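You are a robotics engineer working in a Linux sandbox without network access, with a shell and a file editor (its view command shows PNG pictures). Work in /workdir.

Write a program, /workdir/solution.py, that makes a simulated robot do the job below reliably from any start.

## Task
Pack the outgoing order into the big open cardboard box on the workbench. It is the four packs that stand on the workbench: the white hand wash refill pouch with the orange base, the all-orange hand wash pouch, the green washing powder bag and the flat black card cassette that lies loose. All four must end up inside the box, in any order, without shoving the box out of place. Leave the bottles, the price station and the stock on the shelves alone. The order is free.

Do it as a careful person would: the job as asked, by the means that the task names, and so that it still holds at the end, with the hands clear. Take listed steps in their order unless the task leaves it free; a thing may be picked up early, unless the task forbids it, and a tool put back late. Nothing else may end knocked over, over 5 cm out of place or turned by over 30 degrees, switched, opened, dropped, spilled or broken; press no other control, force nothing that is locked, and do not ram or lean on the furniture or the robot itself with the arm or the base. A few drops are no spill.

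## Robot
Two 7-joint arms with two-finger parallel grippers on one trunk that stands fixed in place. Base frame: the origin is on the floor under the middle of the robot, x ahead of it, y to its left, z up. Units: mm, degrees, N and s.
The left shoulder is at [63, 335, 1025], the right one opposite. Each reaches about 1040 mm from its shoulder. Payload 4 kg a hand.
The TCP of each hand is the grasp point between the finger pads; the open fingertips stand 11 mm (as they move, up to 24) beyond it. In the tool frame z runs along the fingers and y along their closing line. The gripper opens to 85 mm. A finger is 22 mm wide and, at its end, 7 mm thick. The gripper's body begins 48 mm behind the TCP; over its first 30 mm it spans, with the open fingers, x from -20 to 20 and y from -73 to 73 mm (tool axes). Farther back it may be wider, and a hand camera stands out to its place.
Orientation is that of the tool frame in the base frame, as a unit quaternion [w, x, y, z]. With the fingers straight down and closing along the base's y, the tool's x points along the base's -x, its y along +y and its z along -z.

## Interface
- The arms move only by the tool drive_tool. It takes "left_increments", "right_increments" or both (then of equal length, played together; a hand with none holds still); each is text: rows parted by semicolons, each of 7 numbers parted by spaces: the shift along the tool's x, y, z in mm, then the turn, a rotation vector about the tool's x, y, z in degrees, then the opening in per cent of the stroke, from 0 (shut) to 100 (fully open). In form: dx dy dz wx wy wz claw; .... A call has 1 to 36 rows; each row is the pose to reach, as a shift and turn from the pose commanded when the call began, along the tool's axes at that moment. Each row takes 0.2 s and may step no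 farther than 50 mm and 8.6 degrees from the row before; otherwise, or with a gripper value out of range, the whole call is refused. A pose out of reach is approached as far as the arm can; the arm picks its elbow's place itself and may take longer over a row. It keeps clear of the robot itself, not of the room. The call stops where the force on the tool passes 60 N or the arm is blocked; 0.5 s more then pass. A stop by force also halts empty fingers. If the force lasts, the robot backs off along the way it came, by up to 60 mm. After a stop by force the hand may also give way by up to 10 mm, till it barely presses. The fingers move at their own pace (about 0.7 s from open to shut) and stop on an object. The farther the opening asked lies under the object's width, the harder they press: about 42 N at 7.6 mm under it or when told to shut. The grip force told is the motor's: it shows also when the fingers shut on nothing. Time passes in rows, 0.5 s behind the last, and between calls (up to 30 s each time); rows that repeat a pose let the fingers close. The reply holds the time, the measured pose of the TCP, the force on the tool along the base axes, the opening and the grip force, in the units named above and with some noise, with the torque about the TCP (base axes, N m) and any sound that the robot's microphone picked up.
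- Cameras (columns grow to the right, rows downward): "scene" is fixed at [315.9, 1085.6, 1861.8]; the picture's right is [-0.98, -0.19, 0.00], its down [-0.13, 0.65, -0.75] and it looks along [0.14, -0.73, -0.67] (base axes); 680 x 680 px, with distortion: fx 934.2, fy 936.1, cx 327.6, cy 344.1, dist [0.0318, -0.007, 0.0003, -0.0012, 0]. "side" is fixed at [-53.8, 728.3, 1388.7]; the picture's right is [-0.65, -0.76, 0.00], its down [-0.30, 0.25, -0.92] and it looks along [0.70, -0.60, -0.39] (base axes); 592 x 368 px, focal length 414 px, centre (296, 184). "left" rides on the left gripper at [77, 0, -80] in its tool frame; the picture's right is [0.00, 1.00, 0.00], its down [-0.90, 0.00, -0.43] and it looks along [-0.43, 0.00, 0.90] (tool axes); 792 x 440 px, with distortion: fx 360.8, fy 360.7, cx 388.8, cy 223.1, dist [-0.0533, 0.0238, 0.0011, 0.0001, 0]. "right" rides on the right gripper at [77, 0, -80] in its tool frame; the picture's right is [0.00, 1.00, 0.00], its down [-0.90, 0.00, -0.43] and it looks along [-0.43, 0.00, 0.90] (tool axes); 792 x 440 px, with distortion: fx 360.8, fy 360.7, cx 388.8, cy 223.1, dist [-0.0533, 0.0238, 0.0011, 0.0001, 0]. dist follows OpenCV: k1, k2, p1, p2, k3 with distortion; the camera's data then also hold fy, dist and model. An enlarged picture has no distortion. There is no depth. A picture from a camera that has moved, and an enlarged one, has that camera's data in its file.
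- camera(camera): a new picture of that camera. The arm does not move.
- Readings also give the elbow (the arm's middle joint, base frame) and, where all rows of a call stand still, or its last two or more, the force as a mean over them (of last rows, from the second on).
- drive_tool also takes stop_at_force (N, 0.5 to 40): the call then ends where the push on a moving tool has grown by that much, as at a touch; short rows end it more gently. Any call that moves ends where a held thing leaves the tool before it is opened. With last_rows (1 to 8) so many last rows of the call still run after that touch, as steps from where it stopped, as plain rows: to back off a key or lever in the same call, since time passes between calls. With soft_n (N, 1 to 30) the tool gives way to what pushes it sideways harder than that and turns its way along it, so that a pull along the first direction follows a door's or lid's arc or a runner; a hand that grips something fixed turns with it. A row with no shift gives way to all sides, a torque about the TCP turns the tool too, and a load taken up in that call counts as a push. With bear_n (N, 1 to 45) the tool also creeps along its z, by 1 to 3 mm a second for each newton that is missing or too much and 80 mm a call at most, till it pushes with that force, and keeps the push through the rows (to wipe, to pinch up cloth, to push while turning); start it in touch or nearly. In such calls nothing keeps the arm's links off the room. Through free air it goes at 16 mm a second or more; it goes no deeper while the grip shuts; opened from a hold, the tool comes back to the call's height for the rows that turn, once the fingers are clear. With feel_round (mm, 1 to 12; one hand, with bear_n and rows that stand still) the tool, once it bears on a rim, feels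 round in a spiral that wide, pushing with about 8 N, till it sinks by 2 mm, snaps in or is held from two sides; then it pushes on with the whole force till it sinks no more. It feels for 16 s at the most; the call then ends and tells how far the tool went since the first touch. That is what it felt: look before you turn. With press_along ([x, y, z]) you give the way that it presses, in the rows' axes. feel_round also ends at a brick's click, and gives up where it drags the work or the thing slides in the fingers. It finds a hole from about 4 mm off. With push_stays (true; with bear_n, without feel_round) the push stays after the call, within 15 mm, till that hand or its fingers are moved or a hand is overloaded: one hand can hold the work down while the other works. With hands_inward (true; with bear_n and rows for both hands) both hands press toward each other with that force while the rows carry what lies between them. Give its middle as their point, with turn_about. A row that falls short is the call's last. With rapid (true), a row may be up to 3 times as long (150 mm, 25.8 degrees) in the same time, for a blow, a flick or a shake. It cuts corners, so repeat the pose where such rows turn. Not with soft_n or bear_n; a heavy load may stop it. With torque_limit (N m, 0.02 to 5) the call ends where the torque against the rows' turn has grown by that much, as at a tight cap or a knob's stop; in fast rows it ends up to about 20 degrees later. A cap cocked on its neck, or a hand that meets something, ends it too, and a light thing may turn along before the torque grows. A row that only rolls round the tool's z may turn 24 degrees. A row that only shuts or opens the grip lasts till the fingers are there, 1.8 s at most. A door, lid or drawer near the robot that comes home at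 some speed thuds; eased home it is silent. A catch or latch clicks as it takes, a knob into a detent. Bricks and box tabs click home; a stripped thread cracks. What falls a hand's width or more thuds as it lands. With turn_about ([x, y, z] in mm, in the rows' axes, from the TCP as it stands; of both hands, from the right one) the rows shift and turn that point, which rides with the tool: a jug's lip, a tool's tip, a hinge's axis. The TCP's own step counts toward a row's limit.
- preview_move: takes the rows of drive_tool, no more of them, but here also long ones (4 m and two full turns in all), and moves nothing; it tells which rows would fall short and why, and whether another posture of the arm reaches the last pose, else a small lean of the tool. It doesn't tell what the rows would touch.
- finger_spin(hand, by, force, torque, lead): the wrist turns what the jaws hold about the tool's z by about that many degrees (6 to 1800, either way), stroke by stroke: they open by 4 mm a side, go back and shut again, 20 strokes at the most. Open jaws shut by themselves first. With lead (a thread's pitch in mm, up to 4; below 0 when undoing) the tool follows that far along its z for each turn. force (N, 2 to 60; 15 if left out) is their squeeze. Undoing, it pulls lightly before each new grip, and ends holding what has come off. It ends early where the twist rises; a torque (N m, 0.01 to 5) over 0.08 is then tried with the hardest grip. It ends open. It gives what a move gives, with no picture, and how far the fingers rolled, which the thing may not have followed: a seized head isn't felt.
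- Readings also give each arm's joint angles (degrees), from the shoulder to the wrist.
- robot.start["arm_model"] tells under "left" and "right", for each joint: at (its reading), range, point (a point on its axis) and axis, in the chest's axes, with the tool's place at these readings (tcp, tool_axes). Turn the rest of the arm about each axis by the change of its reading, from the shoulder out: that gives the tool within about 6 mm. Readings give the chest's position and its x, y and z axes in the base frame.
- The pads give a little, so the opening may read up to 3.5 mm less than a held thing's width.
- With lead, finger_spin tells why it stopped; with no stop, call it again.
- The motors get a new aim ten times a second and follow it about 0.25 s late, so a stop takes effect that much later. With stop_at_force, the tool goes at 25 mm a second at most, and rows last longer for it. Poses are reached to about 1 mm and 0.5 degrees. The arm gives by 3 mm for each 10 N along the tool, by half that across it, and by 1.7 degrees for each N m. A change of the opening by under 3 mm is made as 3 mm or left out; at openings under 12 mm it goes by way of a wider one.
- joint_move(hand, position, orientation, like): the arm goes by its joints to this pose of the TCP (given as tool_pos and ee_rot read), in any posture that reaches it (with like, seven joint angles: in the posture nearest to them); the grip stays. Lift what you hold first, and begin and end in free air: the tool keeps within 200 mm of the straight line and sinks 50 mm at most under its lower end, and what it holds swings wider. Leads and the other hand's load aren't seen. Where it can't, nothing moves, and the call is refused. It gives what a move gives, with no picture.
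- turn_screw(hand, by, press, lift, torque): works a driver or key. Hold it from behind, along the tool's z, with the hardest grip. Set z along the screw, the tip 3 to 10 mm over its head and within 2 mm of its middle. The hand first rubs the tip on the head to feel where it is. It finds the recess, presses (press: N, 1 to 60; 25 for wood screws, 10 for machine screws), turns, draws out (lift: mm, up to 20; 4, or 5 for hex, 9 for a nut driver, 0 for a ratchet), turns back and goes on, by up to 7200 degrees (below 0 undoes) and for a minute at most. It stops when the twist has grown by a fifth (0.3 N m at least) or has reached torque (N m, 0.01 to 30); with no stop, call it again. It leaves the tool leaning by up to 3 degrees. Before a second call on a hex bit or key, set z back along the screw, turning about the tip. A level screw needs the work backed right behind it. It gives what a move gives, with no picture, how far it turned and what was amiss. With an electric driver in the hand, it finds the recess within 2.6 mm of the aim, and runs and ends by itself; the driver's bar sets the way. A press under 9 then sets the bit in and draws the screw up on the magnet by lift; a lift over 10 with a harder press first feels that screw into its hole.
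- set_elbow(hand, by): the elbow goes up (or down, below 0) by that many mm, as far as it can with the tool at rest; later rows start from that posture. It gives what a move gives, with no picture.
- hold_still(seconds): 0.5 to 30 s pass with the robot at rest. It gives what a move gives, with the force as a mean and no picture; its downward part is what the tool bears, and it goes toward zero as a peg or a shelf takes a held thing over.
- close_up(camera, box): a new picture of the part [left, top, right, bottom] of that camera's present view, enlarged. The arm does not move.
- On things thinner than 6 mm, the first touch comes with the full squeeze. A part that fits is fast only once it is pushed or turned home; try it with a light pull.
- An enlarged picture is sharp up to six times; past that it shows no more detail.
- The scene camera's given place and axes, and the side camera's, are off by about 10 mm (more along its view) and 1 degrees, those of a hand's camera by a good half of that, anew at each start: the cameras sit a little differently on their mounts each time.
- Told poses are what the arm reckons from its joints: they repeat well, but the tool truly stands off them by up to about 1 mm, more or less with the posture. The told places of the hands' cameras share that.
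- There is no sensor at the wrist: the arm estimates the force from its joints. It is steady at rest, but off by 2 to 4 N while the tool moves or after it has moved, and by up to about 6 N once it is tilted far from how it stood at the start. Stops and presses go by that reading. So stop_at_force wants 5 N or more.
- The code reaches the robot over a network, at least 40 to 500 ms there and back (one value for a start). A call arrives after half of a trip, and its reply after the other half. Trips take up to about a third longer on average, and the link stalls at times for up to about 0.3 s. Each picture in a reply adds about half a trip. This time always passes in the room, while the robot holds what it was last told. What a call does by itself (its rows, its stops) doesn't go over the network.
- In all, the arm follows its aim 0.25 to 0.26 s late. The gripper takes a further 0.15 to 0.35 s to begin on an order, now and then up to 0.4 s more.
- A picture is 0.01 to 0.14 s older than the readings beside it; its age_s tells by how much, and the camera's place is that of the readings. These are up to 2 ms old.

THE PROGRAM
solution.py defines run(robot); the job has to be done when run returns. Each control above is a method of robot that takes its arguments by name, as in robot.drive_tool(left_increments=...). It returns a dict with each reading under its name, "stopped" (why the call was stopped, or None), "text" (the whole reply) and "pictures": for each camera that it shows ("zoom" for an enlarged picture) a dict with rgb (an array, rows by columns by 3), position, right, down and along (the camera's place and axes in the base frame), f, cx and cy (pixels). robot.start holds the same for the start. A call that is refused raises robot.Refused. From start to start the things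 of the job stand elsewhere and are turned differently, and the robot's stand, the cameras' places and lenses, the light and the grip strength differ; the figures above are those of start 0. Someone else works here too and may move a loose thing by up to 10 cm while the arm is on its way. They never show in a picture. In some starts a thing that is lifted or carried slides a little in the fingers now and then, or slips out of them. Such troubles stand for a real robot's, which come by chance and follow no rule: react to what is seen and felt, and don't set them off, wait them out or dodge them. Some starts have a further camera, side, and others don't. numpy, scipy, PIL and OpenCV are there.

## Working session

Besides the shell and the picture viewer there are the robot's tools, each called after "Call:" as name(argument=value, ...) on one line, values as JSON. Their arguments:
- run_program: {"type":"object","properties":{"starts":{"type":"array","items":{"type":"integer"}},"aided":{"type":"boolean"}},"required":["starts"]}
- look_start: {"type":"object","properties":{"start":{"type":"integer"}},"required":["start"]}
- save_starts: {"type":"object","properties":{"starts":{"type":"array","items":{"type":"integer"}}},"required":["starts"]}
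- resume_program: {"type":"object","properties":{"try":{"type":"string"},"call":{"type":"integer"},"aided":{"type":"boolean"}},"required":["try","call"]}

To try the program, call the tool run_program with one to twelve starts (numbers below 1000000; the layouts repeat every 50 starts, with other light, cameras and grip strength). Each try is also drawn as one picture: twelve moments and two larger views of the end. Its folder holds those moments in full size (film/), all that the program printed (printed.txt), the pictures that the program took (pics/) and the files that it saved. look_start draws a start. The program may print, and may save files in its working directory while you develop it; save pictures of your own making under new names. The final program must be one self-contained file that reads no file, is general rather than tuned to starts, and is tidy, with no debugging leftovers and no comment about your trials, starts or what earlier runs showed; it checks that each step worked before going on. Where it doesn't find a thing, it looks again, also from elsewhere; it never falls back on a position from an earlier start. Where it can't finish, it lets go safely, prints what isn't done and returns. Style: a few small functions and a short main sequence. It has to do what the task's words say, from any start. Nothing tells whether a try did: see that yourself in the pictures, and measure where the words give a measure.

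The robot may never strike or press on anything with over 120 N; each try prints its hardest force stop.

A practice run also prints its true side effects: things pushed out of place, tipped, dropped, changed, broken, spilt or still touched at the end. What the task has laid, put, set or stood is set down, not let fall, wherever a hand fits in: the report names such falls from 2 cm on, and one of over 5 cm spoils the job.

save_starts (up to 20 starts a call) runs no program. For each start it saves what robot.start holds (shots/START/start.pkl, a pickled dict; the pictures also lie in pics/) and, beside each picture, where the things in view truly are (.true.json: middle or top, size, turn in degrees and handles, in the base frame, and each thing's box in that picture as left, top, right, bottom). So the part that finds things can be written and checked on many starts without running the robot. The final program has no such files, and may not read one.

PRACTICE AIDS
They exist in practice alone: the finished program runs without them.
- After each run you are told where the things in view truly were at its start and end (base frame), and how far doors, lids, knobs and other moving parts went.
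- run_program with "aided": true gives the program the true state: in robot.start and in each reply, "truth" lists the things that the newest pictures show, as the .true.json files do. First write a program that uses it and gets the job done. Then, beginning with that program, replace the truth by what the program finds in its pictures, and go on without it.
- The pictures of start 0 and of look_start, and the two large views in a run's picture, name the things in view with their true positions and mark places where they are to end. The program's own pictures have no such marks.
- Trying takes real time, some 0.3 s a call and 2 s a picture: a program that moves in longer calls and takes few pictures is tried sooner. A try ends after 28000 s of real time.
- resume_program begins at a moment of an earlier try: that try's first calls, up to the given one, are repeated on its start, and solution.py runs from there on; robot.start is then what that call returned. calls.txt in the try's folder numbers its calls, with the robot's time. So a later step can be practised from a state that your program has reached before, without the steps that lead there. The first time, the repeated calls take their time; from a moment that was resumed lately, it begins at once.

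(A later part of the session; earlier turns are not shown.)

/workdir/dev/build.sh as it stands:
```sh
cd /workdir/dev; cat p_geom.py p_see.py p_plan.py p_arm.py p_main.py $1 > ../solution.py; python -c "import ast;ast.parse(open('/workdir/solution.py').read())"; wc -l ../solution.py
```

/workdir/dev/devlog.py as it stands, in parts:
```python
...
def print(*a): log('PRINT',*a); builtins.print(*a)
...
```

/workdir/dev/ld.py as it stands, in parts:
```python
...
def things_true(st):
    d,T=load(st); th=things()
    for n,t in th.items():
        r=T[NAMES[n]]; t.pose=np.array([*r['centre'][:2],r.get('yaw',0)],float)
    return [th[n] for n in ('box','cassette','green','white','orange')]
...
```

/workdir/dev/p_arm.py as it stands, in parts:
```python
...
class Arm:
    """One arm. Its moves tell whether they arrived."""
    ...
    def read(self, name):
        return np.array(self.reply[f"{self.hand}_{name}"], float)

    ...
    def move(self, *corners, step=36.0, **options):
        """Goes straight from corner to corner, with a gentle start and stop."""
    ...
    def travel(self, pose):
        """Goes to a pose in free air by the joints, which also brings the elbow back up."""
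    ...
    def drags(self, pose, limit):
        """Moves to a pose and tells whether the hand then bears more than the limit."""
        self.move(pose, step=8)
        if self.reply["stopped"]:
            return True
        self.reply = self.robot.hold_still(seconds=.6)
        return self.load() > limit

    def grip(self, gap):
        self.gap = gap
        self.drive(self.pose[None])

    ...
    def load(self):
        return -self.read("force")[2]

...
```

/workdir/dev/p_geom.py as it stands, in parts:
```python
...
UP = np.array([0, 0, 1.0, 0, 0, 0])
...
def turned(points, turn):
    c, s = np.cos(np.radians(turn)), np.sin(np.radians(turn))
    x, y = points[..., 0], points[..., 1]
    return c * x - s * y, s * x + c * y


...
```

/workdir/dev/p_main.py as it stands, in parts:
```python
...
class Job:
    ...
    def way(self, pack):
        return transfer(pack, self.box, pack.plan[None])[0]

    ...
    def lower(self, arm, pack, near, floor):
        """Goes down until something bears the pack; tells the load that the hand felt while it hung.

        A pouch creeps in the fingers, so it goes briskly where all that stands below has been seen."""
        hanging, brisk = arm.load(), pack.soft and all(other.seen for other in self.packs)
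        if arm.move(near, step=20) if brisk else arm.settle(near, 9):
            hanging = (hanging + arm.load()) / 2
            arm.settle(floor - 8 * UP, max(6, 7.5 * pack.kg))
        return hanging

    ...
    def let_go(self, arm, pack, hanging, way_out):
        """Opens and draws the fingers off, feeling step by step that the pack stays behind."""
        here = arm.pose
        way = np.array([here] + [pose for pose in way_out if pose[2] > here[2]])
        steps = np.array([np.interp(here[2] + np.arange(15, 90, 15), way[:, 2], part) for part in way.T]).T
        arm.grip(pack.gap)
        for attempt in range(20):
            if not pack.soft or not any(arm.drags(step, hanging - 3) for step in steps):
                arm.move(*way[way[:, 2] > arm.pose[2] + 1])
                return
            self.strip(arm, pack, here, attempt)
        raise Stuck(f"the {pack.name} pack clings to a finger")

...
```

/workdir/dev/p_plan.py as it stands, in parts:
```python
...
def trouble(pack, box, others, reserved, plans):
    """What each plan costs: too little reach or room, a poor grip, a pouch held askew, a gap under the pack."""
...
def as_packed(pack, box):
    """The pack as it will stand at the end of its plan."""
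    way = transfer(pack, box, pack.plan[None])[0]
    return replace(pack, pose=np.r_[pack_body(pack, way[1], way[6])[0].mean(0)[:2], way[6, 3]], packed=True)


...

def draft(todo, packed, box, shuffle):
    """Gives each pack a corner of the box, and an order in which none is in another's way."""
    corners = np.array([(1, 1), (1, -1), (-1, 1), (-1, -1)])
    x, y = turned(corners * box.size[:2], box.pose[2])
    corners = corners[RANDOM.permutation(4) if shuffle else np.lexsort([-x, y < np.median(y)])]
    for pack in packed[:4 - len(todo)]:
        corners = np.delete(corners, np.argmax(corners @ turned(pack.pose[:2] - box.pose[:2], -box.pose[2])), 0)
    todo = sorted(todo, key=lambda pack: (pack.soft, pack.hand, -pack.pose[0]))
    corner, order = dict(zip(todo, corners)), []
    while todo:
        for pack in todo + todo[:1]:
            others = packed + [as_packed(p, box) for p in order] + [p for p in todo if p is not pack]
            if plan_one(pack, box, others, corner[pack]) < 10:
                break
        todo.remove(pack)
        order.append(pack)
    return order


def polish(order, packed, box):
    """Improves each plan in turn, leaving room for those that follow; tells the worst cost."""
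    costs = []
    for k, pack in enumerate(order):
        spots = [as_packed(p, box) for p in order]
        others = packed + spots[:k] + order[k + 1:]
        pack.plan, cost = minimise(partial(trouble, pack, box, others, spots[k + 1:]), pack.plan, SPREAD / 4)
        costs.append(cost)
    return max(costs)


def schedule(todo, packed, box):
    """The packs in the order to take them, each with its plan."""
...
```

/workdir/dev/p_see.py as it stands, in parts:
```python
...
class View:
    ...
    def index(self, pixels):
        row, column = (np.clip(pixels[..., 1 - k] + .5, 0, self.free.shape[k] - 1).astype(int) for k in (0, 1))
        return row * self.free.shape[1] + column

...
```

```bash
cd /workdir/dev; cat t_plan3.py; cat common.py; ls ../shots | wc -l
```

```text
import sys,time
from ld import *
N="shallow spare spare2 hand taking putting outside lean swing fall lean2 tilt reg".split()
S=open("p_plan.py").read(); exec(S[S.index("def trouble"):S.index("SPREAD =")].replace("def trouble","def TR").replace("sum(terms)","terms"))
def one(st):
    T=things_true(st)
    box=T[0]; t=time.process_time(); o,c=schedule(T[1:],[],box)
    txt=f'{st:2d} box {box.pose.round()} cost {c:.1f} {time.process_time()-t:.0f}s\n'
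    spots=[as_packed(p,box) for p in o]
    for k,p in enumerate(o):
        w=transfer(p,box,p.plan[None])[0]
        tr=TR(p,box,spots[:k]+o[k+1:],spots[k+1:],p.plan[None])
        txt+=f'    {p.name[0]} d{BENCH+p.size[2]-w[1,2]:.0f} t{w[[1,3,4,6],4].round()} l{w[[1,3,4,6],5].round()} uv{p.plan[6:8].round()} drop{max(p.plan[11],0):.0f} '+' '.join(f'{n}={x[0]:.1f}' for n,x in zip(N,tr) if x[0]>.5)+'\n'
    return txt[:-1].replace('.]',']').replace('. ',' ')
if __name__=='__main__':
    from multiprocessing import Pool
    L=list(map(int,sys.argv[1:])) or range(40)
    with Pool(2) as P:
        for r in P.imap(one,L): print(r,flush=True)
import pickle, json, glob, os, numpy as np, cv2
def load(s):
    d=pickle.load(open(f'/workdir/shots/{s}/start.pkl','rb'))
    T={}
    for f in glob.glob(f'/workdir/shots/{s}/pics/*.true.json'):
        for t in json.load(open(f))['things']: T[t['name']]=t
    return d,T
def starts(): return sorted(int(x) for x in os.listdir('/workdir/shots'))
from scipy.spatial.transform import Rotation as Rot
def proj(pic,P):
    P=np.asarray(P,float)-pic['position']
    x,y,z=P@pic['right'],P@pic['down'],P@pic['along']
    x,y=x/z,y/z
    if 'dist' in pic:
        k1,k2,p1,p2,k3=pic['dist']; r2=x*x+y*y; f=1+k1*r2+k2*r2*r2+k3*r2**3
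        x,y=x*f+2*p1*x*y+p2*(r2+2*x*x),y*f+p1*(r2+2*y*y)+2*p2*x*y
    return np.stack([pic['cx']+pic['f']*x,pic['cy']+pic.get('fy',pic['f'])*y],-1)
def rectify(pic,o,u,v,nu,nv):
    a,b=np.meshgrid(np.arange(nu),np.arange(nv))
    uv=proj(pic,np.array(o)+a[...,None]*np.array(u)+b[...,None]*np.array(v)).astype(np.float32)
    return cv2.remap(pic['rgb'],uv[...,0],uv[...,1],cv2.INTER_LINEAR)
NAMES={'cassette':'card cassette','white':'hand wash refill pouch','orange':'sandal hand wash pouch','green':'washing powder bag','box':'open cardboard box'}
np.set_printoptions(precision=2, suppress=True, linewidth=170)
def rec(f):
    d=pickle.load(open(f,'rb')); d['pic']['rgb']=cv2.imdecode(d['pic']['rgb'],1); return d
def tp(d,n):
    t=d['truth'][NAMES[n]]; return np.array([*t['centre'][:2],t.get('yaw',np.nan)],float)
def dirs(): return sorted(os.path.dirname(f) for f in glob.glob('/workdir/runs/*/sv_right_3.pkl'))
40
```

```bash
cd /workdir/dev; cat ld.py; cat t_plan2.py | head -30
```

```text
from common import *
import time,sys
for f in ('p_geom','p_plan','p_see'): exec(open(f'/workdir/dev/{f}.py').read())
def things():
    return {t.name:t for t in [Thing('box',(362,271,240),0,.75),Thing('cassette',(114,74,30),.2,1.5),Thing('green',(160,78,220),1.05,1.1),Thing('white',(125,72,225),.75,.8),Thing('orange',(135,74,225),.75,1.1)]}
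def survey(d):
    cams={h:Camera() for h in SIDE}; rs=[rec(f'{d}/sv_{h}_{k}.pkl') for h in SIDE for k in range(4)]
    views=[View(r['pic'],cams[r['hand']]) for r in rs]; key='/workdir/dev/out/cam_'+d.split('/')[-1]+'.pkl'
    if os.path.exists(key):
        for c,v in zip(cams.values(),pickle.load(open(key,'rb'))): c.offset,c.wood=v
    else:
        calibrate(views,list(cams.values())); pickle.dump([(c.offset,c.wood) for c in cams.values()],open(key,'wb'))
    return cams,views,rs[-1]
def perr(p,t):
    u,v=turned(p[:2]-t[:2],-t[2]); return np.array([u,v,wrap(p[2]-t[2],180)])
def things_true(st):
    d,T=load(st); th=things()
    for n,t in th.items():
        r=T[NAMES[n]]; t.pose=np.array([*r['centre'][:2],r.get('yaw',0)],float)
    return [th[n] for n in ('box','cassette','green','white','orange')]
def full(d):
    """cameras and first-tour views of a full run, with true things"""
    cams={h:Camera() for h in SIDE}; st=pickle.load(open(d+'/v000_start.pkl','rb'))
    rs=[rec(f) for f in sorted(glob.glob(d+'/v*_tour.pkl'))[:8]]
    views=[View(st[h]|{'rgb':cv2.imdecode(st[h]['rgb'],1)},cams[h]) for h in SIDE]+[View(r['pic'],cams[r['hand']]) for r in rs]
    key='/workdir/dev/out/cam2_'+d.split('/')[-1]+'.pkl'
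    if os.path.exists(key):
        for c,v in zip(cams.values(),pickle.load(open(key,'rb'))): c.__dict__.update(v)
    else:
        calibrate(views,list(cams.values())); pickle.dump([c.__dict__ for c in cams.values()],open(key,'wb'))
    T=things()
    for n,t in T.items(): t.pose=tp(rs[-1],n)
    return cams,views,T
def fulls(*runs): return sorted(os.path.dirname(f) for r in runs for f in glob.glob(f'/workdir/runs/{r}*/v008_tour.pkl'))
import sys,time
from ld import *
def one(st):
    T=things_true(st)
    box=T[0]; t=time.process_time(); o,c=schedule(T[1:],[],box)
    txt=f'{st:2d} box {box.pose.round()} cost {c:.1f} {time.process_time()-t:.0f}s '
    for k,p in enumerate(o):
        w=transfer(p,box,p.plan[None])[0]
        txt+=f'| {p.name[0]} d{BENCH+p.size[2]-w[1,2]:.0f} t{w[:,4].min():.0f}-{w[:,4].max():.0f} l{abs(w[:,5]).max():.0f}/{abs(w[6,5]):.0f} '
    return txt
if __name__=='__main__':
    from multiprocessing import Pool
    L=list(map(int,sys.argv[1:])) or range(40)
    with Pool(2) as P:
        for r in P.imap(one,L): print(r,flush=True)
```

Call:
save_starts(starts=[40,41,42,43,44,45,46,47,48,49])

```text
shots/40: start.pkl, pics/000_scene.true.json, pics/000_right.true.json, pics/000_left.true.json, pics/000_side.true.json
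shots/41: start.pkl, pics/000_scene.true.json, pics/000_right.true.json, pics/000_left.true.json, pics/000_side.true.json
shots/42: start.pkl, pics/000_scene.true.json, pics/000_right.true.json, pics/000_left.true.json, pics/000_side.true.json
shots/43: start.pkl, pics/000_scene.true.json, pics/000_right.true.json, pics/000_left.true.json, pics/000_side.true.json
shots/44: start.pkl, pics/000_scene.true.json, pics/000_right.true.json, pics/000_left.true.json, pics/000_side.true.json
shots/45: start.pkl, pics/000_scene.true.json, pics/000_right.true.json, pics/000_left.true.json
shots/46: start.pkl, pics/000_scene.true.json, pics/000_right.true.json, pics/000_left.true.json, pics/000_side.true.json
shots/47: start.pkl, pics/000_scene.true.json, pics/000_right.true.json, pics/000_left.true.json, pics/000_side.true.json
shots/48: start.pkl, pics/000_scene.true.json, pics/000_right.true.json, pics/000_left.true.json, pics/000_side.true.json
shots/49: start.pkl, pics/000_scene.true.json, pics/000_right.true.json, pics/000_left.true.json, pics/000_side.true.json
```

```bash
cd /workdir/dev; cat > t_ord.py <<'E'
import sys,time
from ld import *
S=open('p_plan.py').read(); D=S[S.index('def draft'):S.index('def polish')]
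V={'0':D,
   'A':D.replace('    while todo:','    todo.sort(key=lambda pack: pack.kg > 1)\n    while todo:'),
   'C':D.replace('    while todo:','    todo.sort(key=lambda pack: pack.kg > 1)\n    while todo:').replace('pack.hand, -pack','pack.hand, pack.kg, -pack')}
def one(st):
    txt=f'{st:2d} '; res=[]
    for n,src in V.items():
        exec(src,globals()); T=things_true(st); box=T[0]; t=time.process_time(); o=schedule(T[1:],[],box)
        sp=[as_packed(p,box) for p in o]; c=max(trouble(p,box,sp[:k]+o[k+1:],[],p.plan[None])[0] for k,p in enumerate(o))
        txt+=f"| {n} {c:4.1f} {time.process_time()-t:3.0f}s {''.join(p.name[0].upper() if p.hand=='left' else p.name[0] for p in o)} "; res.append((c,time.process_time()-t,o[-1].name=='green'))
    return txt,res
if __name__=='__main__':
    from multiprocessing import Pool
    R=[]
    with Pool(2) as P:
        for r,x in P.imap(one,range(50)): print(r,flush=True); R.append(x)
    print(np.mean(R,0))
E
export OMP_NUM_THREADS=1; timeout 570 python t_ord.py
```

```text
 0 | 0  1.6   2s CGwo | A  1.0   2s CGwo | C  1.8   2s CGwo 
 1 | 0  0.6   2s CGwo | A  1.2   2s CGwo | C  1.1   2s CGwo 
 2 | 0  2.8   5s CGow | A  2.8   2s CGow | C  2.4   2s CGow 
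 3 | 0  0.8   2s CGwo | A  0.8   2s CGwo | C  1.0   2s CGwo 
 4 | 0  0.6   2s CGwo | A  0.5   2s CGwo | C  0.8   2s CGwo 
 5 | 0  3.9   9s CGwo | A  4.6  12s CGwo | C  4.4  13s CGwo 
 6 | 0  3.9   6s CGwo | A  3.3   3s CGwo | C  2.4   2s CGwo 
 7 | 0  2.0   2s CGwo | A  1.8   2s CGwo | C  3.0   3s CGwo 
 8 | 0  7.1  32s CwGo | A  9.3  33s CGwo | C  8.3  35s CGow 
 9 | 0  5.4  22s CGwo | A  5.0  16s CGwo | C  4.5  13s CGwo 
10 | 0  1.4   3s CGwo | A  1.4   2s CGwo | C  2.1   3s CGwo 
11 | 0  3.3   3s CGwo | A  2.9   2s CGwo | C  2.9   3s CGwo 
12 | 0  1.1   2s CGwo | A  1.5   2s CGwo | C  1.4   2s CGwo 
13 | 0  0.5   2s CGow | A  0.5   2s CGow | C  0.5   2s CGow 
14 | 0  3.8   6s CGwo | A  3.2   3s CGwo | C  2.9   5s CGwo 
15 | 0  9.1  42s CwGo | A  9.3  38s CwGo | C  9.8  38s CwGo 
16 | 0  1.9   2s CGwo | A  2.0   2s CGwo | C  2.4   2s CGwo 
17 | 0  1.1   2s CGwo | A  1.0   2s CGwo | C  1.3   2s CGwo 
18 | 0  6.0  25s CGwo | A  6.6  26s CGwo | C  5.8  28s CGwo 
19 | 0  0.9   2s CGwo | A  1.0   2s CGwo | C  1.3   2s CGwo 
20 | 0  1.1   2s CGow | A  0.9   2s CGow | C  1.1   2s CGow 
21 | 0  0.6   2s CGwo | A  0.6   2s CGwo | C  0.6   2s CGwo 
22 | 0  8.6  35s CGwo | A  7.8  37s CGwo | C  8.6  36s CGwo 
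23 | 0  0.8   2s CGwo | A  1.1   2s CGwo | C  0.8   2s CGwo 
24 | 0 13.4  44s CwGo | A 15.6  45s CGwo | C 16.7  43s CwGo 
25 | 0  0.6   2s CGwo | A  0.9   2s CGwo | C  0.5   2s CGwo 
26 | 0  3.4   3s CGwo | A  2.2   2s CGwo | C  2.6   3s CGwo 
27 | 0  0.8   2s CGwo | A  1.3   2s CGwo | C  0.9   2s CGwo 
28 | 0  3.2   3s CGwo | A  3.1   3s CGwo | C  3.3   3s CGwo 
29 | 0  0.9   2s CGwo | A  1.0   2s CGwo | C  0.8   2s CGwo 
30 | 0 10.3  41s CwoG | A  6.5  35s CwoG | C  6.0  30s CwoG 
31 | 0  7.2  34s CwGo | A  6.5  29s CGwo | C  6.4  28s CGwo 
32 | 0  2.5   2s CGwo | A  1.0   2s CGwo | C  0.9   2s CGwo 
```

```bash
cd /workdir/dev; sed -i 's/exec(src,globals())/exec(src,ld.__dict__)/; s/^from ld import \*/from ld import *\nimport ld/' t_ord.py; python - <<'E'
s=open('/workdir/dev/t_ord.py').read()
s=s.replace("def one","del V['C']\ndef one")
open('/workdir/dev/t_ord.py','w').write(s)
E
export OMP_NUM_THREADS=1; (timeout 1500 python t_ord.py > out/ord.txt 2>&1 &) ; sleep 560; cat out/ord.txt
```

```text
 0 | 0  1.6   2s CGwo | A  2.4   2s CwoG 
 1 | 0  0.6   2s CGwo | A  1.4   3s CwoG 
 2 | 0  2.5   2s CGow | A  2.8  12s CowG 
 3 | 0  1.1   2s CGwo | A  0.8   2s CwoG 
 4 | 0  1.5   5s CGwo | A  2.0   3s CwoG 
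 5 | 0  4.4  13s CGwo | A  3.9   6s CwoG 
 6 | 0  3.2   3s CGwo | A  3.5   6s CwoG 
 7 | 0  1.5   2s CGwo | A  1.5   2s CwoG 
 8 | 0  7.3  34s CGwo | A  8.4  34s CwGo 
 9 | 0  5.1  20s CGwo | A  6.9  33s CwoG 
10 | 0  1.6   2s CGwo | A  2.5   2s CwoG 
11 | 0  2.8   3s CGwo | A  2.7  16s CwoG 
12 | 0  0.6   2s CGwo | A  1.9   2s CwoG 
13 | 0  0.5   2s CGow | A  1.1   2s CowG 
14 | 0  3.0   3s CGwo | A  2.2   2s CwoG 
15 | 0 11.4  40s CwoG | A  8.2  34s CwoG 
16 | 0  1.6   2s CGwo | A  1.2   2s CwoG 
17 | 0  1.1   2s CGwo | A  2.0   3s CwoG 
18 | 0  6.0  26s CGwo | A  7.0  33s CwGo 
19 | 0  1.1   2s CGwo | A  2.4   2s CwoG 
20 | 0  1.3   2s CGow | A  2.4   3s CowG 
21 | 0  0.5   2s CGwo | A  2.2   2s CwoG 
22 | 0  9.6  34s CGow | A  7.7  30s CwoG 
23 | 0  1.0   2s CGwo | A  1.7   2s CwoG 
24 | 0 16.7  42s CwGo | A 15.8  39s CwoG 
25 | 0  0.7   2s CGwo | A  1.4   2s CwoG 
26 | 0  1.9   2s CGwo | A  1.8   2s CwoG 
27 | 0  0.9   2s CGwo | A  1.6   2s CwoG 
28 | 0  3.1   3s CGwo | A  3.5   6s CwoG 
29 | 0  0.8   2s CGwo | A  2.3   2s CwoG 
30 | 0  5.7  27s CwoG | A  5.8  25s CwoG 
31 | 0  6.5  27s CGwo | A  6.7  34s CwGo 
32 | 0  0.9   2s CGwo | A  2.9   2s CwoG 
33 | 0  5.8  23s CGwo | A  5.6  21s CwoG 
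34 | 0  2.5   2s CGwo | A  5.0  14s CwoG 
35 | 0  6.9  33s CGwo | A  8.0  37s CwoG 
36 | 0  7.0  34s CGwo | A  7.9  32s CwoG 
37 | 0  2.1   2s CGwo | A  2.2   3s CwoG 
38 | 0 30.5  52s wCGo | A 30.5  47s wCoG 
39 | 0  3.8   6s CGwo | A  3.7   6s CwoG 
40 | 0  1.6   2s CGwo | A  2.5   9s CwoG 
41 | 0  0.6   2s CGwo | A  0.6   2s CwoG 
42 | 0  1.7   2s CGwo | A  2.5   3s CwoG 
43 | 0  3.4   3s CGwo | A  2.8   7s CwGo 
44 | 0  0.7   2s CGwo | A  1.0   3s CwoG 
45 | 0  1.0   2s CGwo | A  2.6   3s CwoG 
46 | 0  1.7   2s CGwo | A  2.3   2s CwoG 
47 | 0  1.3   2s CGwo | A  1.2   2s CwoG 
48 | 0  2.4   2s CGow | A  1.9   2s CowG 
```

```bash
cd /workdir/dev; tail -3 out/ord.txt; cat > t_slip.py <<'E'
import re,glob
for d in sorted(glob.glob('/workdir/runs/0[4567]*')):
    try: L=open(d+'/log.txt').read().split('\n')
    except: continue
    for k,l in enumerate(L):
        if l.startswith('CARRY') and l.endswith('False'):
            j=k-1
            while j>0 and not L[j].startswith('WAY'): j-=1
            print(d.split('/')[-1],l,L[j][:40])
            for x in L[j+1:k][:4]:
                m=re.search(r'(\w+) t=(\d+) \w (\[[^\]]*\]).*w=(\S+).*?(uvz=\[[^\]]*\])?[^S]*(STOP.*)?$',x)
                u=re.search(r'uvz=\[[^\]]*\]',x)
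                if m: print('     ',m[1],m[2],re.sub(' +',' ',m[3]),m[4],u[0] if u else '',(m[6] or '')[:50])
E
python t_slip.py; grep -l -i "slip" ../runs/*/calls.txt 2>/dev/null | head
```

```text
49 | 0  5.4  19s CGwo | A  4.6  27s CwoG 
[[ 3.72 10.31  0.04]
 [ 4.12 11.46  0.92]]
045_start15 CARRY cassette -> False     travel t=4 l [ 500.   299.8 1270.3  
      travel 9 [ 560. 169.9 1340. -19.8 44.9 0.1] -0  
      travel 11 [ 690. 360.9 1269.8 -0.1 37.9 -0.3] 1  
      travel 13 [ 499.9 450.2 1320.1 9.9 38. 0.1] 1  
      travel 14 [ 499.9 450.3 1320.1 10. 38. 0.1] 1  
045_start15 CARRY cassette -> False     travel t=4 l [ 500.   299.8 1270.3  
      travel 9 [ 560. 169.9 1340. -19.8 44.9 0.1] -0  
      travel 11 [ 690. 360.9 1269.8 -0.1 37.9 -0.3] 1  
      travel 13 [ 499.9 450.2 1320.1 9.9 38. 0.1] 1  
      travel 14 [ 499.9 450.3 1320.1 10. 38. 0.1] 1  
045_start15 CARRY cassette -> False     travel t=4 l [ 500.   299.8 1270.3  
      travel 9 [ 560. 169.9 1340. -19.8 44.9 0.1] -0  
      travel 11 [ 690. 360.9 1269.8 -0.1 37.9 -0.3] 1  
      travel 13 [ 499.9 450.2 1320.1 9.9 38. 0.1] 1  
      travel 14 [ 499.9 450.3 1320.1 10. 38. 0.1] 1  
045_start15 CARRY green -> False     travel t=4 l [ 500.   299.8 1270.3  
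      travel 9 [ 560. 169.9 1340. -19.8 44.9 0.1] -0  
      travel 11 [ 690. 360.9 1269.8 -0.1 37.9 -0.3] 1  
      travel 13 [ 499.9 450.2 1320.1 9.9 38. 0.1] 1  
      travel 14 [ 499.9 450.3 1320.1 10. 38. 0.1] 1  
045_start35 CARRY orange -> False     travel t=4 l [ 499.9  300.1 1270.1  
      travel 9 [ 559.9 169.5 1340.4 -19.9 45. -0.1] 1  
      travel 12 [ 689.1 359.3 1269.8 -0. 37.9 0. ] 2  
      travel 14 [ 498.7 449.3 1320.8 10. 38. 0.1] 1  
      travel 16 [ 499.7 449.9 1320.7 10. 38. 0.1] 1  
045_start35 CARRY orange -> False     travel t=4 l [ 499.9  300.1 1270.1  
      travel 9 [ 559.9 169.5 1340.4 -19.9 45. -0.1] 1  
      travel 12 [ 689.1 359.3 1269.8 -0. 37.9 0. ] 2  
      travel 14 [ 498.7 449.3 1320.8 10. 38. 0.1] 1  
      travel 16 [ 499.7 449.9 1320.7 10. 38. 0.1] 1  
045_start35 CARRY orange -> False     travel t=4 l [ 499.9  300.1 1270.1  
      travel 9 [ 559.9 169.5 1340.4 -19.9 45. -0.1] 1  
      travel 12 [ 689.1 359.3 1269.8 -0. 37.9 0. ] 2  
      travel 14 [ 498.7 449.3 1320.8 10. 38. 0.1] 1  
      travel 16 [ 499.7 449.9 1320.7 10. 38. 0.1] 1  
045_start35 CARRY orange -> False     travel t=4 l [ 499.9  300.1 1270.1  
      travel 9 [ 559.9 169.5 1340.4 -19.9 45. -0.1] 1  
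      travel 12 [ 689.1 359.3 1269.8 -0. 37.9 0. ] 2  
      travel 14 [ 498.7 449.3 1320.8 10. 38. 0.1] 1  
      travel 16 [ 499.7 449.9 1320.7 10. 38. 0.1] 1  
047_start22 CARRY cassette -> False     travel t=3 l [ 500.3  300.1 1270.1  
      travel 9 [ 560.1 170.4 1340. -20. 45.1 0.3] -0  
      travel 11 [ 690.2 361.1 1269.1 -0.1 37.9 -0.1] -0  
      travel 13 [ 499.7 450.2 1320.2 10.1 38. -0.1] 1  
      travel 14 [ 499.8 450.1 1320.3 10. 37.7 -0. ] 1  
053_start25 CARRY cassette -> False WAY [482 475 784  92  21   0] [ 539  209
      carry 93 [478. 473.7 824. 91.7 21.1 0.1] -3 uvz=[ 3  1 -9] 
      carry 94 [477.9 473.6 903.1 91.8 21.3 -1.2] -2 uvz=[   7   -7 -128] STOP row 5 (left hand): the held thing left the to
053_start32 CARRY cassette -> False WAY [572 438 784  13  11   0] [ 643  143
      carry 88 [570.2 438.1 824.1 12.8 11. -0.1] 1 uvz=[-1  0 -9] 
      carry 90 [571.2 437.9 928. 12.9 11.2 0.1] 1 uvz=[  -3   -1 -153] STOP row 6 (left hand): the held thing left the to
053_start34 CARRY green -> False WAY [871 386 938  61  20 -21] [ 684   64
      carry 157 [803.9 380.8 971.8 60.6 19.1 -20.7] 1 uvz=[ -8 -15 -74] 
      carry 160 [ 800.4 388. 1211.1 61. 25.2 -29.2] -0 uvz=[  9 -16 -80] 
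      carry 166 [ 682.6 63.3 1209.3 -61.6 26.4 11. ] 19 uvz=[  3   5 -92] 
054_start32 CARRY cassette -> False WAY [573 438 784  13  11   0] [ 643  144
      carry 87 [573.8 438.6 893.7 12.8 12.3 -0.3] 1 uvz=[   0   -7 -119] STOP row 6 (left hand): the held thing left the to
054_start32 CARRY cassette -> False WAY [577 433 784  20  11   0] [ 643  141
      carry 186 [574.3 431.4 907.7 20.4 12.3 0.2] -0 uvz=[  -3    3 -133] STOP row 6 (left hand): the held thing left the to
058_start30 CARRY cassette -> False WAY [469 100 784  78  31   0] [ 885   -3
      carry 102 [ 471.6 97.4 1057.3 77.8 32.5 5.4] -1 uvz=[20  1 -8] 
      carry 104 [ 576.4 72.6 1058.3 56.6 36. 3.3] 0 uvz=[  19   34 -283] STOP row 6 (left hand): the held thing left the to
061_start72 CARRY cassette -> False WAY [554 382 784 -84  31   0] [ 860   58
      carry 100 [553.9 381.7 906.8 -83.8 31. 0.7] 2 uvz=[   0    2 -132] STOP row 6 (left hand): the held thing left the to
061_start74 CARRY cassette -> False WAY [497 232 784 -75  14   0] [ 921   63
      carry 94 [496.9 231.1 928.8 -75.2 13.9 0.8] 2 uvz=[   8   -4 -154] STOP row 7 (left hand): the held thing left the to
061_start88 CARRY white -> False WAY [ 726 -272  953   52   34    0] [ 79
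      carry 95 [ 710.9 -274.3 1052.1 52.6 34.8 -0.5] -3 uvz=[  24    5 -181] STOP row 5 (right hand): the held thing left the t
066_start113 CARRY cassette -> False WAY [488 455 784  -3  12   0] [ 648  159
      carry 94 [488.5 454.8 882.3 -2.6 11.6 0. ] 2 uvz=[  -4    2 -107] STOP row 5 (left hand): the held thing left the to
067_start118 CARRY cassette -> False WAY [587 390 784  87  32   0] [ 887   74
      carry 99 [588. 389.8 887. 87.2 31.7 0.9] -2 uvz=[  14    1 -112] STOP row 5 (left hand): the held thing left the to
069_start127 CARRY cassette -> False WAY [493 261 784 -39  14   0] [ 660  -13
      carry 94 [492.4 260.9 913.9 -39.3 14.3 0.2] 1 uvz=[  -2    8 -139] STOP row 6 (left hand): the held thing left the to
069_start127 CARRY white -> False WAY [ 778 -367  943   -6   19    0] [ 57
      carry 326 [ 728.7 -365.6 1051.1 -6. 20.5 0.5] -1 uvz=[  10   -6 -180] STOP row 6 (right hand): the held thing left the t
```

```bash
cd /workdir/dev; python - <<'E'
s=open('p_plan.py').read()
s=s.replace('''    """Gives each pack a corner of the box, and an order in which none is in another's way."""''','''    """Gives each pack a corner of the box, and an order in which none is in another's way.

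    The heavy bag stands least firmly, so it goes in last where it can."""''')
s=s.replace('''    corner, order = dict(zip(todo, corners)), []
''','''    corner, order = dict(zip(todo, corners)), []
    todo.sort(key=lambda pack: pack.kg)
''')
open('p_plan.py','w').write(s)
s=open('p_main.py').read()
s=s.replace("hanging = (hanging + arm.load()) / 2","hanging = max(hanging - 1.5, (hanging + arm.load()) / 2)")
s=s.replace("arm.drags(step, hanging - 3)","arm.drags(step, hanging - 3 + attempt / 5)")
open('p_main.py','w').write(s)
E
sh build.sh devlog.py
```

```text
1000 ../solution.py
```

Call:
run_program(starts=[47,42,158,165,174,188], aided=true)

```text
start 47: the program ran to its end; ended at 426 s after 172 calls; force stops 0; side effects: none; picture: runs/083_start47/film.png
truly, at the start (base frame, mm): card cassette middle [393.0, 435.0, 775.0], turned -72.0 degrees; open cardboard box middle [638.0, 58.0, 880.0], turned -33.0 degrees; sandal hand wash pouch middle [421.0, -508.0, 872.0], turned 0.0 degrees; washing powder bag middle [707.0, 429.0, 870.0], turned -141.0 degrees; hand wash refill pouch middle [475.0, -329.0, 872.0], turned -51.0 degrees
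truly, at the end (base frame, mm): card cassette middle [722.0, 47.0, 781.0], turned 158.0 degrees; open cardboard box middle [638.0, 58.0, 880.0], turned -33.0 degrees; sandal hand wash pouch middle [514.0, 95.0, 878.0]; washing powder bag middle [602.0, 117.0, 859.0]; hand wash refill pouch middle [592.0, 4.0, 877.0]
truly, parts that move: price station power key slides from 0 (shut) to 2 (open) mm: -0 at the start, -0 to -0 on the way, -0 at the end; price station lid turns from 0 (shut) to 92 (open) degrees: -0 at the start, -0 to -0 on the way, -0 at the end; price station print key slides from 0 (shut) to 2 (open) mm: -0 at the start, -0 to -0 on the way, -0 at the end

start 42: the program ran to its end; ended at 402 s after 163 calls; force stops 0; side effects: none; picture: runs/083_start42/film.png
truly, at the start (base frame, mm): card cassette middle [715.0, 586.0, 775.0], turned -10.0 degrees; open cardboard box middle [673.0, 139.0, 880.0], turned 15.0 degrees; sandal hand wash pouch middle [488.0, -315.0, 872.0], turned -30.0 degrees; washing powder bag middle [813.0, 443.0, 870.0], turned -84.0 degrees; hand wash refill pouch middle [687.0, -225.0, 872.0], turned -82.0 degrees
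truly, at the end (base frame, mm): card cassette middle [761.0, 153.0, 781.0], turned 56.0 degrees; open cardboard box middle [673.0, 139.0, 880.0], turned 15.0 degrees; sandal hand wash pouch middle [562.0, 177.0, 878.0]; washing powder bag middle [643.0, 176.0, 875.0]; hand wash refill pouch middle [596.0, 60.0, 877.0]
truly, parts that move: price station power key slides from 0 (shut) to 2 (open) mm: -0 at the start, -0 to -0 on the way, -0 at the end; price station lid turns from 0 (shut) to 92 (open) degrees: -0 at the start, -0 to -0 on the way, -0 at the end; left workbench drawer slides from 0 (shut) to 475 (open) mm: 0 at the start, 0 to 0 on the way, 0 at the end; middle workbench drawer slides from 0 (shut) to 475 (open) mm: 0 at the start, 0 to 0 on the way, 0 at the end; price station print key slides from 0 (shut) to 2 (open) mm: -0 at the start, -0 to -0 on the way, -0 at the end; right workbench drawer slides from 0 (shut) to 475 (open) mm: 0 at the start, 0 to 0 on the way, 0 at the end

start 158: the program ran to its end; ended at 406 s after 150 calls; force stops 0; side effects: none; picture: runs/083_start158/film.png
truly, at the start (base frame, mm): card cassette middle [442.0, 297.0, 775.0], turned 110.0 degrees; open cardboard box middle [869.0, 80.0, 880.0], turned -97.0 degrees; sandal hand wash pouch middle [482.0, -403.0, 872.0], turned 117.0 degrees; washing powder bag middle [646.0, 460.0, 870.0], turned -68.0 degrees; hand wash refill pouch middle [577.0, -217.0, 872.0], turned 58.0 degrees
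truly, at the end (base frame, mm): card cassette middle [921.0, 92.0, 781.0], turned -30.0 degrees; open cardboard box middle [868.0, 79.0, 880.0], turned -97.0 degrees; sandal hand wash pouch middle [809.0, 21.0, 877.0]; washing powder bag middle [836.0, 183.0, 875.0]; hand wash refill pouch middle [860.0, -39.0, 877.0]
truly, parts that move: price station power key slides from 0 (shut) to 2 (open) mm: -0 at the start, -0 to -0 on the way, -0 at the end; left workbench drawer slides from 0 (shut) to 475 (open) mm: 0 at the start, 0 to 0 on the way, 0 at the end; middle workbench drawer slides from 0 (shut) to 475 (open) mm: 0 at the start, 0 to 0 on the way, 0 at the end; right workbench drawer slides from 0 (shut) to 475 (open) mm: 0 at the start, 0 to 0 on the way, 0 at the end; price station lid turns from 0 (shut) to 92 (open) degrees: -0 at the start, -0 to -0 on the way, -0 at the end; price station print key slides from 0 (shut) to 2 (open) mm: -0 at the start, -0 to -0 on the way, -0 at the end

start 165: the program ran to its end; ended at 415 s after 143 calls; force stops 0; side effects: none; picture: runs/083_start165/film.png
truly, at the start (base frame, mm): card cassette middle [495.0, 476.0, 775.0], turned -98.0 degrees; open cardboard box middle [888.0, 71.0, 880.0], turned -87.0 degrees; sandal hand wash pouch middle [519.0, -214.0, 872.0], turned -121.0 degrees; washing powder bag middle [814.0, 363.0, 870.0], turned -157.0 degrees; hand wash refill pouch middle [728.0, -349.0, 872.0], turned 94.0 degrees
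truly, at the end (base frame, mm): card cassette middle [923.0, 85.0, 781.0], turned 150.0 degrees; open cardboard box middle [888.0, 68.0, 880.0], turned -87.0 degrees; sandal hand wash pouch middle [837.0, 17.0, 877.0]; washing powder bag middle [845.0, 184.0, 875.0]; hand wash refill pouch middle [837.0, -58.0, 877.0]
truly, parts that move: price station power key slides from 0 (shut) to 2 (open) mm: -0 at the start, -0 to -0 on the way, -0 at the end; left workbench drawer slides from 0 (shut) to 475 (open) mm: 0 at the start, 0 to 0 on the way, 0 at the end; middle workbench drawer slides from 0 (shut) to 475 (open) mm: 0 at the start, 0 to 0 on the way, 0 at the end; price station lid turns from 0 (shut) to 92 (open) degrees: -0 at the start, -0 to -0 on the way, -0 at the end; price station print key slides from 0 (shut) to 2 (open) mm: -0 at the start, -0 to -0 on the way, -0 at the end; right workbench drawer slides from 0 (shut) to 475 (open) mm: 0 at the start, 0 to 0 on the way, 0 at the end

start 174: the program ran to its end; ended at 392 s after 141 calls; force stops 0; side effects: none; picture: runs/083_start174/film.png
truly, at the start (base frame, mm): card cassette middle [499.0, 223.0, 775.0], turned -75.0 degrees; open cardboard box middle [912.0, 29.0, 880.0], turned -157.0 degrees; sandal hand wash pouch middle [510.0, -260.0, 872.0], turned -179.0 degrees; washing powder bag middle [706.0, 439.0, 870.0], turned -42.0 degrees; hand wash refill pouch middle [596.0, -384.0, 872.0], turned 134.0 degrees
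truly, at the end (base frame, mm): card cassette middle [951.0, 19.0, 781.0], turned 168.0 degrees; open cardboard box middle [910.0, 29.0, 880.0], turned -157.0 degrees; sandal hand wash pouch middle [815.0, -12.0, 878.0]; washing powder bag middle [786.0, 60.0, 875.0]; hand wash refill pouch middle [823.0, -89.0, 877.0]
truly, parts that move: price station power key slides from 0 (shut) to 2 (open) mm: -0 at the start, -0 to -0 on the way, -0 at the end; price station lid turns from 0 (shut) to 92 (open) degrees: -0 at the start, -0 to -0 on the way, -0 at the end; price station print key slides from 0 (shut) to 2 (open) mm: -0 at the start, -0 to -0 on the way, -0 at the end

start 188: the program ran to its end; ended at 525 s after 179 calls; force stops 0; side effects: none; picture: runs/083_start188/film.png
truly, at the start (base frame, mm): card cassette middle [520.0, 496.0, 775.0], turned -5.0 degrees; open cardboard box middle [917.0, 77.0, 880.0], turned 75.0 degrees; sandal hand wash pouch middle [524.0, -343.0, 872.0], turned 30.0 degrees; washing powder bag middle [720.0, 556.0, 870.0], turned 97.0 degrees; hand wash refill pouch middle [726.0, -272.0, 872.0], turned -125.0 degrees
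truly, at the end (base frame, mm): card cassette middle [998.0, 90.0, 781.0], turned -15.0 degrees; open cardboard box middle [917.0, 78.0, 880.0], turned 75.0 degrees; sandal hand wash pouch middle [898.0, -43.0, 877.0]; washing powder bag middle [860.0, 128.0, 877.0]; hand wash refill pouch middle [850.0, 19.0, 877.0]
truly, parts that move: price station power key slides from 0 (shut) to 2 (open) mm: -0 at the start, -0 to -0 on the way, -0 at the end; price station lid turns from 0 (shut) to 92 (open) degrees: -0 at the start, -0 to -0 on the way, -0 at the end; price station print key slides from 0 (shut) to 2 (open) mm: -0 at the start, -0 to -0 on the way, -0 at the end
```

```bash
cd /workdir/dev; python sm.py 083; grep -A16 -E "^WAY" ../runs/083_start47/log.txt | tail -18 | cut -c1-230
```

```text
083_start42 T C1.8 c1.7 c0.3!v12[49.0, 62.0, 27.0] TAKE cassette✗ C1.8 TAKE cassette✗ C1.8 c1.6 c1.2 ✓ W0.9 w0.8 ✓ O1.3 o0.8 ✓ G1.4 g1.6 ✓ sw21 c:1.8/1,1.8/2,1.8/1,1.8/1 w:0.6/2,0.5/3,0.7/4 o:0.8/2,0.5/3 g:0.5/19
083_start47 T C1.8 c1.8 c0.4!v12[-55.0, 0.0, 32.0] TAKE cassette✗ C1.8 TAKE cassette✗ C1.8 c1.8 c1.3 ✓ W1.0 w0.6 SNAG14 ✓ O1.1 o0.8 ✓ G1.4 g1.1 ✓ sw29 c:1.8/0,1.7/2,1.7/2,1.7/0 w:0.4/4,0.4/3,0.4/14 o:0.8/3,0.6/5 g:0.6/53
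083_start158 T P7.6/30s C1.8 c1.8 c1.5 ✓ P7.4/23s W1.0 w0.9!v17[-10.0, -3.0, -3.0] ✓ P7.5/12s O1.4 o0.8 ✓ P7.4/5s G1.2 g1.1 SNAG13 ✓ sw41 c:1.6/1,1.8/1,1.8/1,1.6/1 w:0.6/8,0.7/9,0.7/7 o:0.6/15,0.7/4 g:0.9/5
083_start165 T P9.7/30s C1.8 c1.7 c1.4 ✓ P9.0/24s W0.9 w0.6!v17[-3.0, 8.0, 5.0] ✓ P8.9/12s O1.1 o0.8!v22[1.0, 6.0, -8.0] ✓ P8.8/7s G1.4 g0.9!v27[-10.0, 2.0, -0.0] ✓ sw47 c:1.7/1,1.7/1,1.7/1,1.6/1 w:0.6/5,0.6/3,0.9/24 o:0.7/3,0.7/3 g:0.9/4
083_start174 T P17.2/36s C1.8 c1.8 c1.7 ✓ P15.7/21s W0.9 w0.9!v17[-7.0, 2.0, -3.0] ✓ P16.0/14s O1.1 o0.8 ✓ P12.9/8s G1.3 g1.0!v27[-12.0, -4.0, -0.0] ✓ sw30 c:1.7/2,1.8/2,1.7/2,1.8/2 w:0.5/8,0.6/2,1.1/2 o:0.8/2,0.5/6 g:1.0/10
083_start188 T P29.7/34s C1.8 c1.5 c1.3 STOP@carryt=95(slip) CARRY cassette✗ T P30.0/35s C1.8 c1.5 c1.4 ✓ P30.5/26s W0.9 w0.7 ✓ P30.2/18s O1.3 o0.8!v34[-6.0, 7.0, -7.0] ✓ P30.3/8s G1.2 g1.0 ✓ sw28 c:1.1/5,0.9/6,1.7/2,1.5/1 w:0.5/2,0.5/9,0.6/5 o:0.9/3,1.1/2 g:0.8/12
--
WAY [703 433 936  39  16  -5] [ 595  161 1207   -7   18    3] [616 154 942  -7  17   4] [616 154 942  -7  17   4] gf 30.0
TAKE green -> True
    carry t=386 l [ 688.2  433.3 1209.4   39.2   17.7   -5.9] err=[0.6 2.4 2.2] F=[ 2.4 -1.1 -9.1] w=6.4 j=[ -7  39   2  23   3 100 -31] sw=2 ext=-78:76 uvz=[  0   1 -69] box=[638.0, 58.0]-33.0 
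    carry t=390 l [ 594.3  159.8 1206.9   -6.7   17.7    3.2] err=[-1.1 -1.1 -0.1] F=[ 2.8 -2.4 -9. ] w=5.5 j=[ 18  24  -7  48  11  91 -15] sw=5 ext=-79:74 uvz=[  3   5 -71] box=[638.0, 58.0]-33.0 
    lower t=394 l [616.7 154.6 979.9  -6.6  17.    3.4] err=[ 0.2  0.6 -1.6] F=[ 3.3 -0.1 -8. ] w=4.9 j=[ 16  30  -8  82  15  54 -23] sw=5 ext=-80:81 uvz=[  6   5 -74] box=[638.0, 58.0]-33.0 
    lower t=396 l [616.9 154.4 949.9  -6.6  17.5   3.7] err=[ 0.4  0.4 16.4] F=[ 2.  -0.6 -1.3] w=3.5 j=[ 17  31  -7  86  16  48 -25] sw=5 ext=-77:74 uvz=[  1   7 -74] box=[638.0, 58.0]-33.0 STOP row 8 (left hand): the force on th
    let_go t=398 l [616.4 154.3 950.1  -6.5  17.8   3.6] err=[-0.5 -0.1  0.2] F=[ 1.4 -1.8  2.2] w=55.1 j=[ 17  31  -7  86  16  48 -25] sw=5 ext=-77:83 uvz=[  3  21 -75] box=[638.0, 58.0]-33.0 
    let_go t=400 l [617.3 154.  962.7  -6.5  17.    3.5] err=[ 0.6 -0.2 -2.2] F=[ 1.4 -2.1 -0.4] w=55.1 j=[ 17  31  -8  83  15  51 -24] sw=5 ext=-77:81 uvz=[  2  23 -88] box=[638.0, 58.0]-33.0 
    let_go t=403 l [617.1 154.2 980.   -6.5  17.1   3.5] err=[0.6 0.2 0.1] F=[ 2.5 -1.5  0.4] w=55.1 j=[ 16  30  -8  82  15  54 -23] sw=5 ext=-79:80 uvz=[   2   27 -105] box=[638.0, 58.0]-33.0 
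    let_go t=405 l [615.  154.2 995.8  -6.9  17.3   3.3] err=[-0.2 -0.2  0.9] F=[2.  0.5 0.4] w=55.1 j=[ 16  29  -8  81  14  55 -22] sw=5 ext=-80:78 uvz=[   1   29 -121] box=[638.0, 58.0]-33.0 
    let_go t=408 l [ 613.7  154.1 1010.4   -6.5   17.7    3.6] err=[-0.1 -0.7  0.5] F=[ 2.5 -2.1  1.7] w=55.1 j=[ 17  28  -8  80  15  57 -22] sw=5 ext=-82:75 uvz=[   2   26 -134] box=[638.0, 58.0]-33.0 
    let_go t=410 l [ 612.4  155.2 1024.6   -6.6   17.3    3.3] err=[-0.  -0.1 -0.3] F=[ 2.2 -1.4  0.7] w=55.1 j=[ 16  27  -9  78  14  60 -21] sw=5 ext=-87:77 uvz=[  -6  -39 -166] box=[638.0, 58.0]-33.0 
    let_go t=414 l [ 596.   160.5 1206.9   -6.6   17.3    3.2] err=[ 0.6 -0.4 -0.1] F=[ 0.6 -3.2  1.4] w=55.1 j=[ 17  25  -9  47  12  92 -16] sw=6 ext=-70:93 uvz=[  11  -43 -348] box=[638.0, 58.0]-33.0 
LET_GO green -> None
CARRY green -> True
    pack_next t=415 l [ 595.8  160.6 1206.9   -6.6   17.3    3.3] err=[-0.2  0.1  0. ] F=[ 0.6 -3.2  1.7] w=55.1 j=[ 17  25  -9  47  12  92 -16] sw=6 
    pack_next t=416 l [ 595.7  160.5 1207.    -6.5   17.7    3.7] err=[-0.1 -0.1  0.1] F=[ 2.5 -2.3  1.1] w=85.3 j=[ 18  25  -8  48  12  92 -16] sw=6 
```

View /workdir/runs/083_start47/film.png

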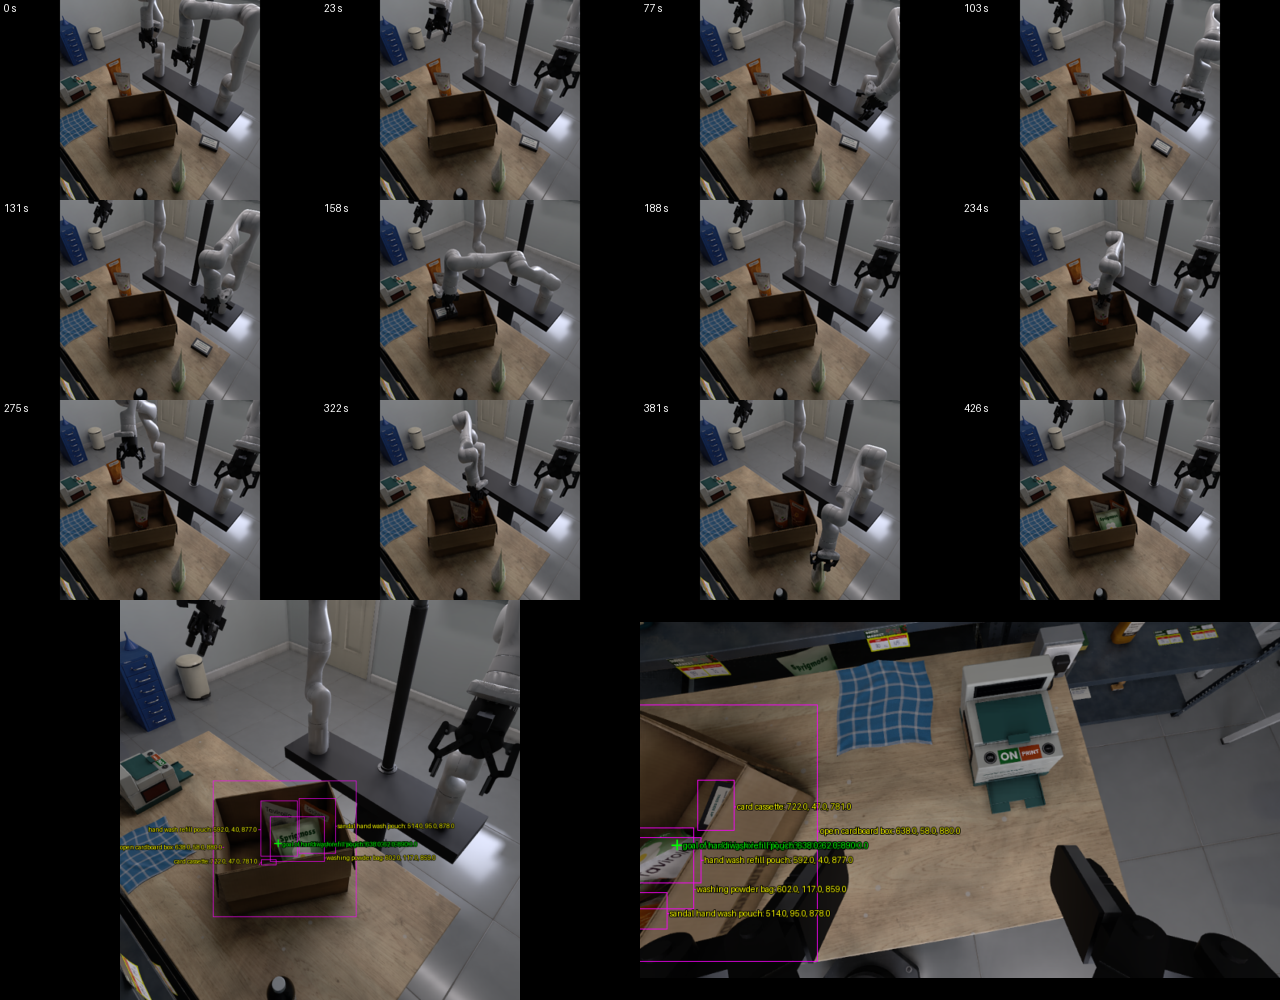

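```bash
cd /workdir/dev; tail -32 ../runs/083_start47/calls.txt | cut -c1-110; cat > x12.py <<'E'

np.set_printoptions(precision=1, suppress=True, linewidth=200)
def show(a,b,tag):
    r=a.robot.camera(camera=b.hand); t=[t for t in r['truth'] if 'powder' in t['name']]
    cv2.imwrite(f'x_{tag}.png',r['pictures'][b.hand]['rgb'][...,::-1])
    x=''
    if t:
        c=np.array(t[0]['centre']); p=a.pose
        x=f"uvz={np.r_[turned(c[:2]-p[:2],-p[3]),c[2]].round()} top={[np.r_[turned(np.array(k[:2])-p[:2],-p[3]),k[2]].round().astype(int).tolist() for k in t[0].get('corners',[])]}"
    print(tag,f"t={a.reply['time_s']:.0f}",a.pose,'F',a.read('force'),'w',a.read('width'),x)
def run(robot):
    a=Arm(robot,'left'); b=Arm(robot,'right'); a.gap=0
    b.travel(np.array([420,60,1110,25,50,0.]))
    print(b.pose)
    show(a,b,'0'); a.grip(55); show(a,b,'1'); here=a.pose
    for h in range(15,100,15):
        a.move(here+h*UP,step=8); a.reply=robot.hold_still(seconds=.6); show(a,b,f'up{h}')
E
cat p_geom.py p_see.py p_plan.py p_arm.py x12.py > ../solution.py
```

```text
141 360.3 s joint_move
142 360.4 s camera
143 364.0 s joint_move
144 364.1 s camera
145 367.4 s joint_move
146 376.0 s drive_tool
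147 376.1 s camera
148 380.8 s drive_tool
149 383.1 s drive_tool
150 386.3 s drive_tool
151 389.5 s drive_tool
152 393.6 s drive_tool
153 396.2 s drive_tool
154 398.5 s drive_tool
155 399.9 s drive_tool
156 401.1 s hold_still
157 402.7 s drive_tool
158 403.9 s hold_still
159 405.3 s drive_tool
160 406.5 s hold_still
161 407.9 s drive_tool
162 409.1 s hold_still
163 410.4 s drive_tool
164 411.6 s hold_still
165 413.9 s drive_tool
166 414.6 s drive_tool
167 416.0 s drive_tool
168 417.9 s joint_move
169 418.1 s camera
170 419.8 s joint_move
171 419.9 s camera
172 425.8 s joint_move
```

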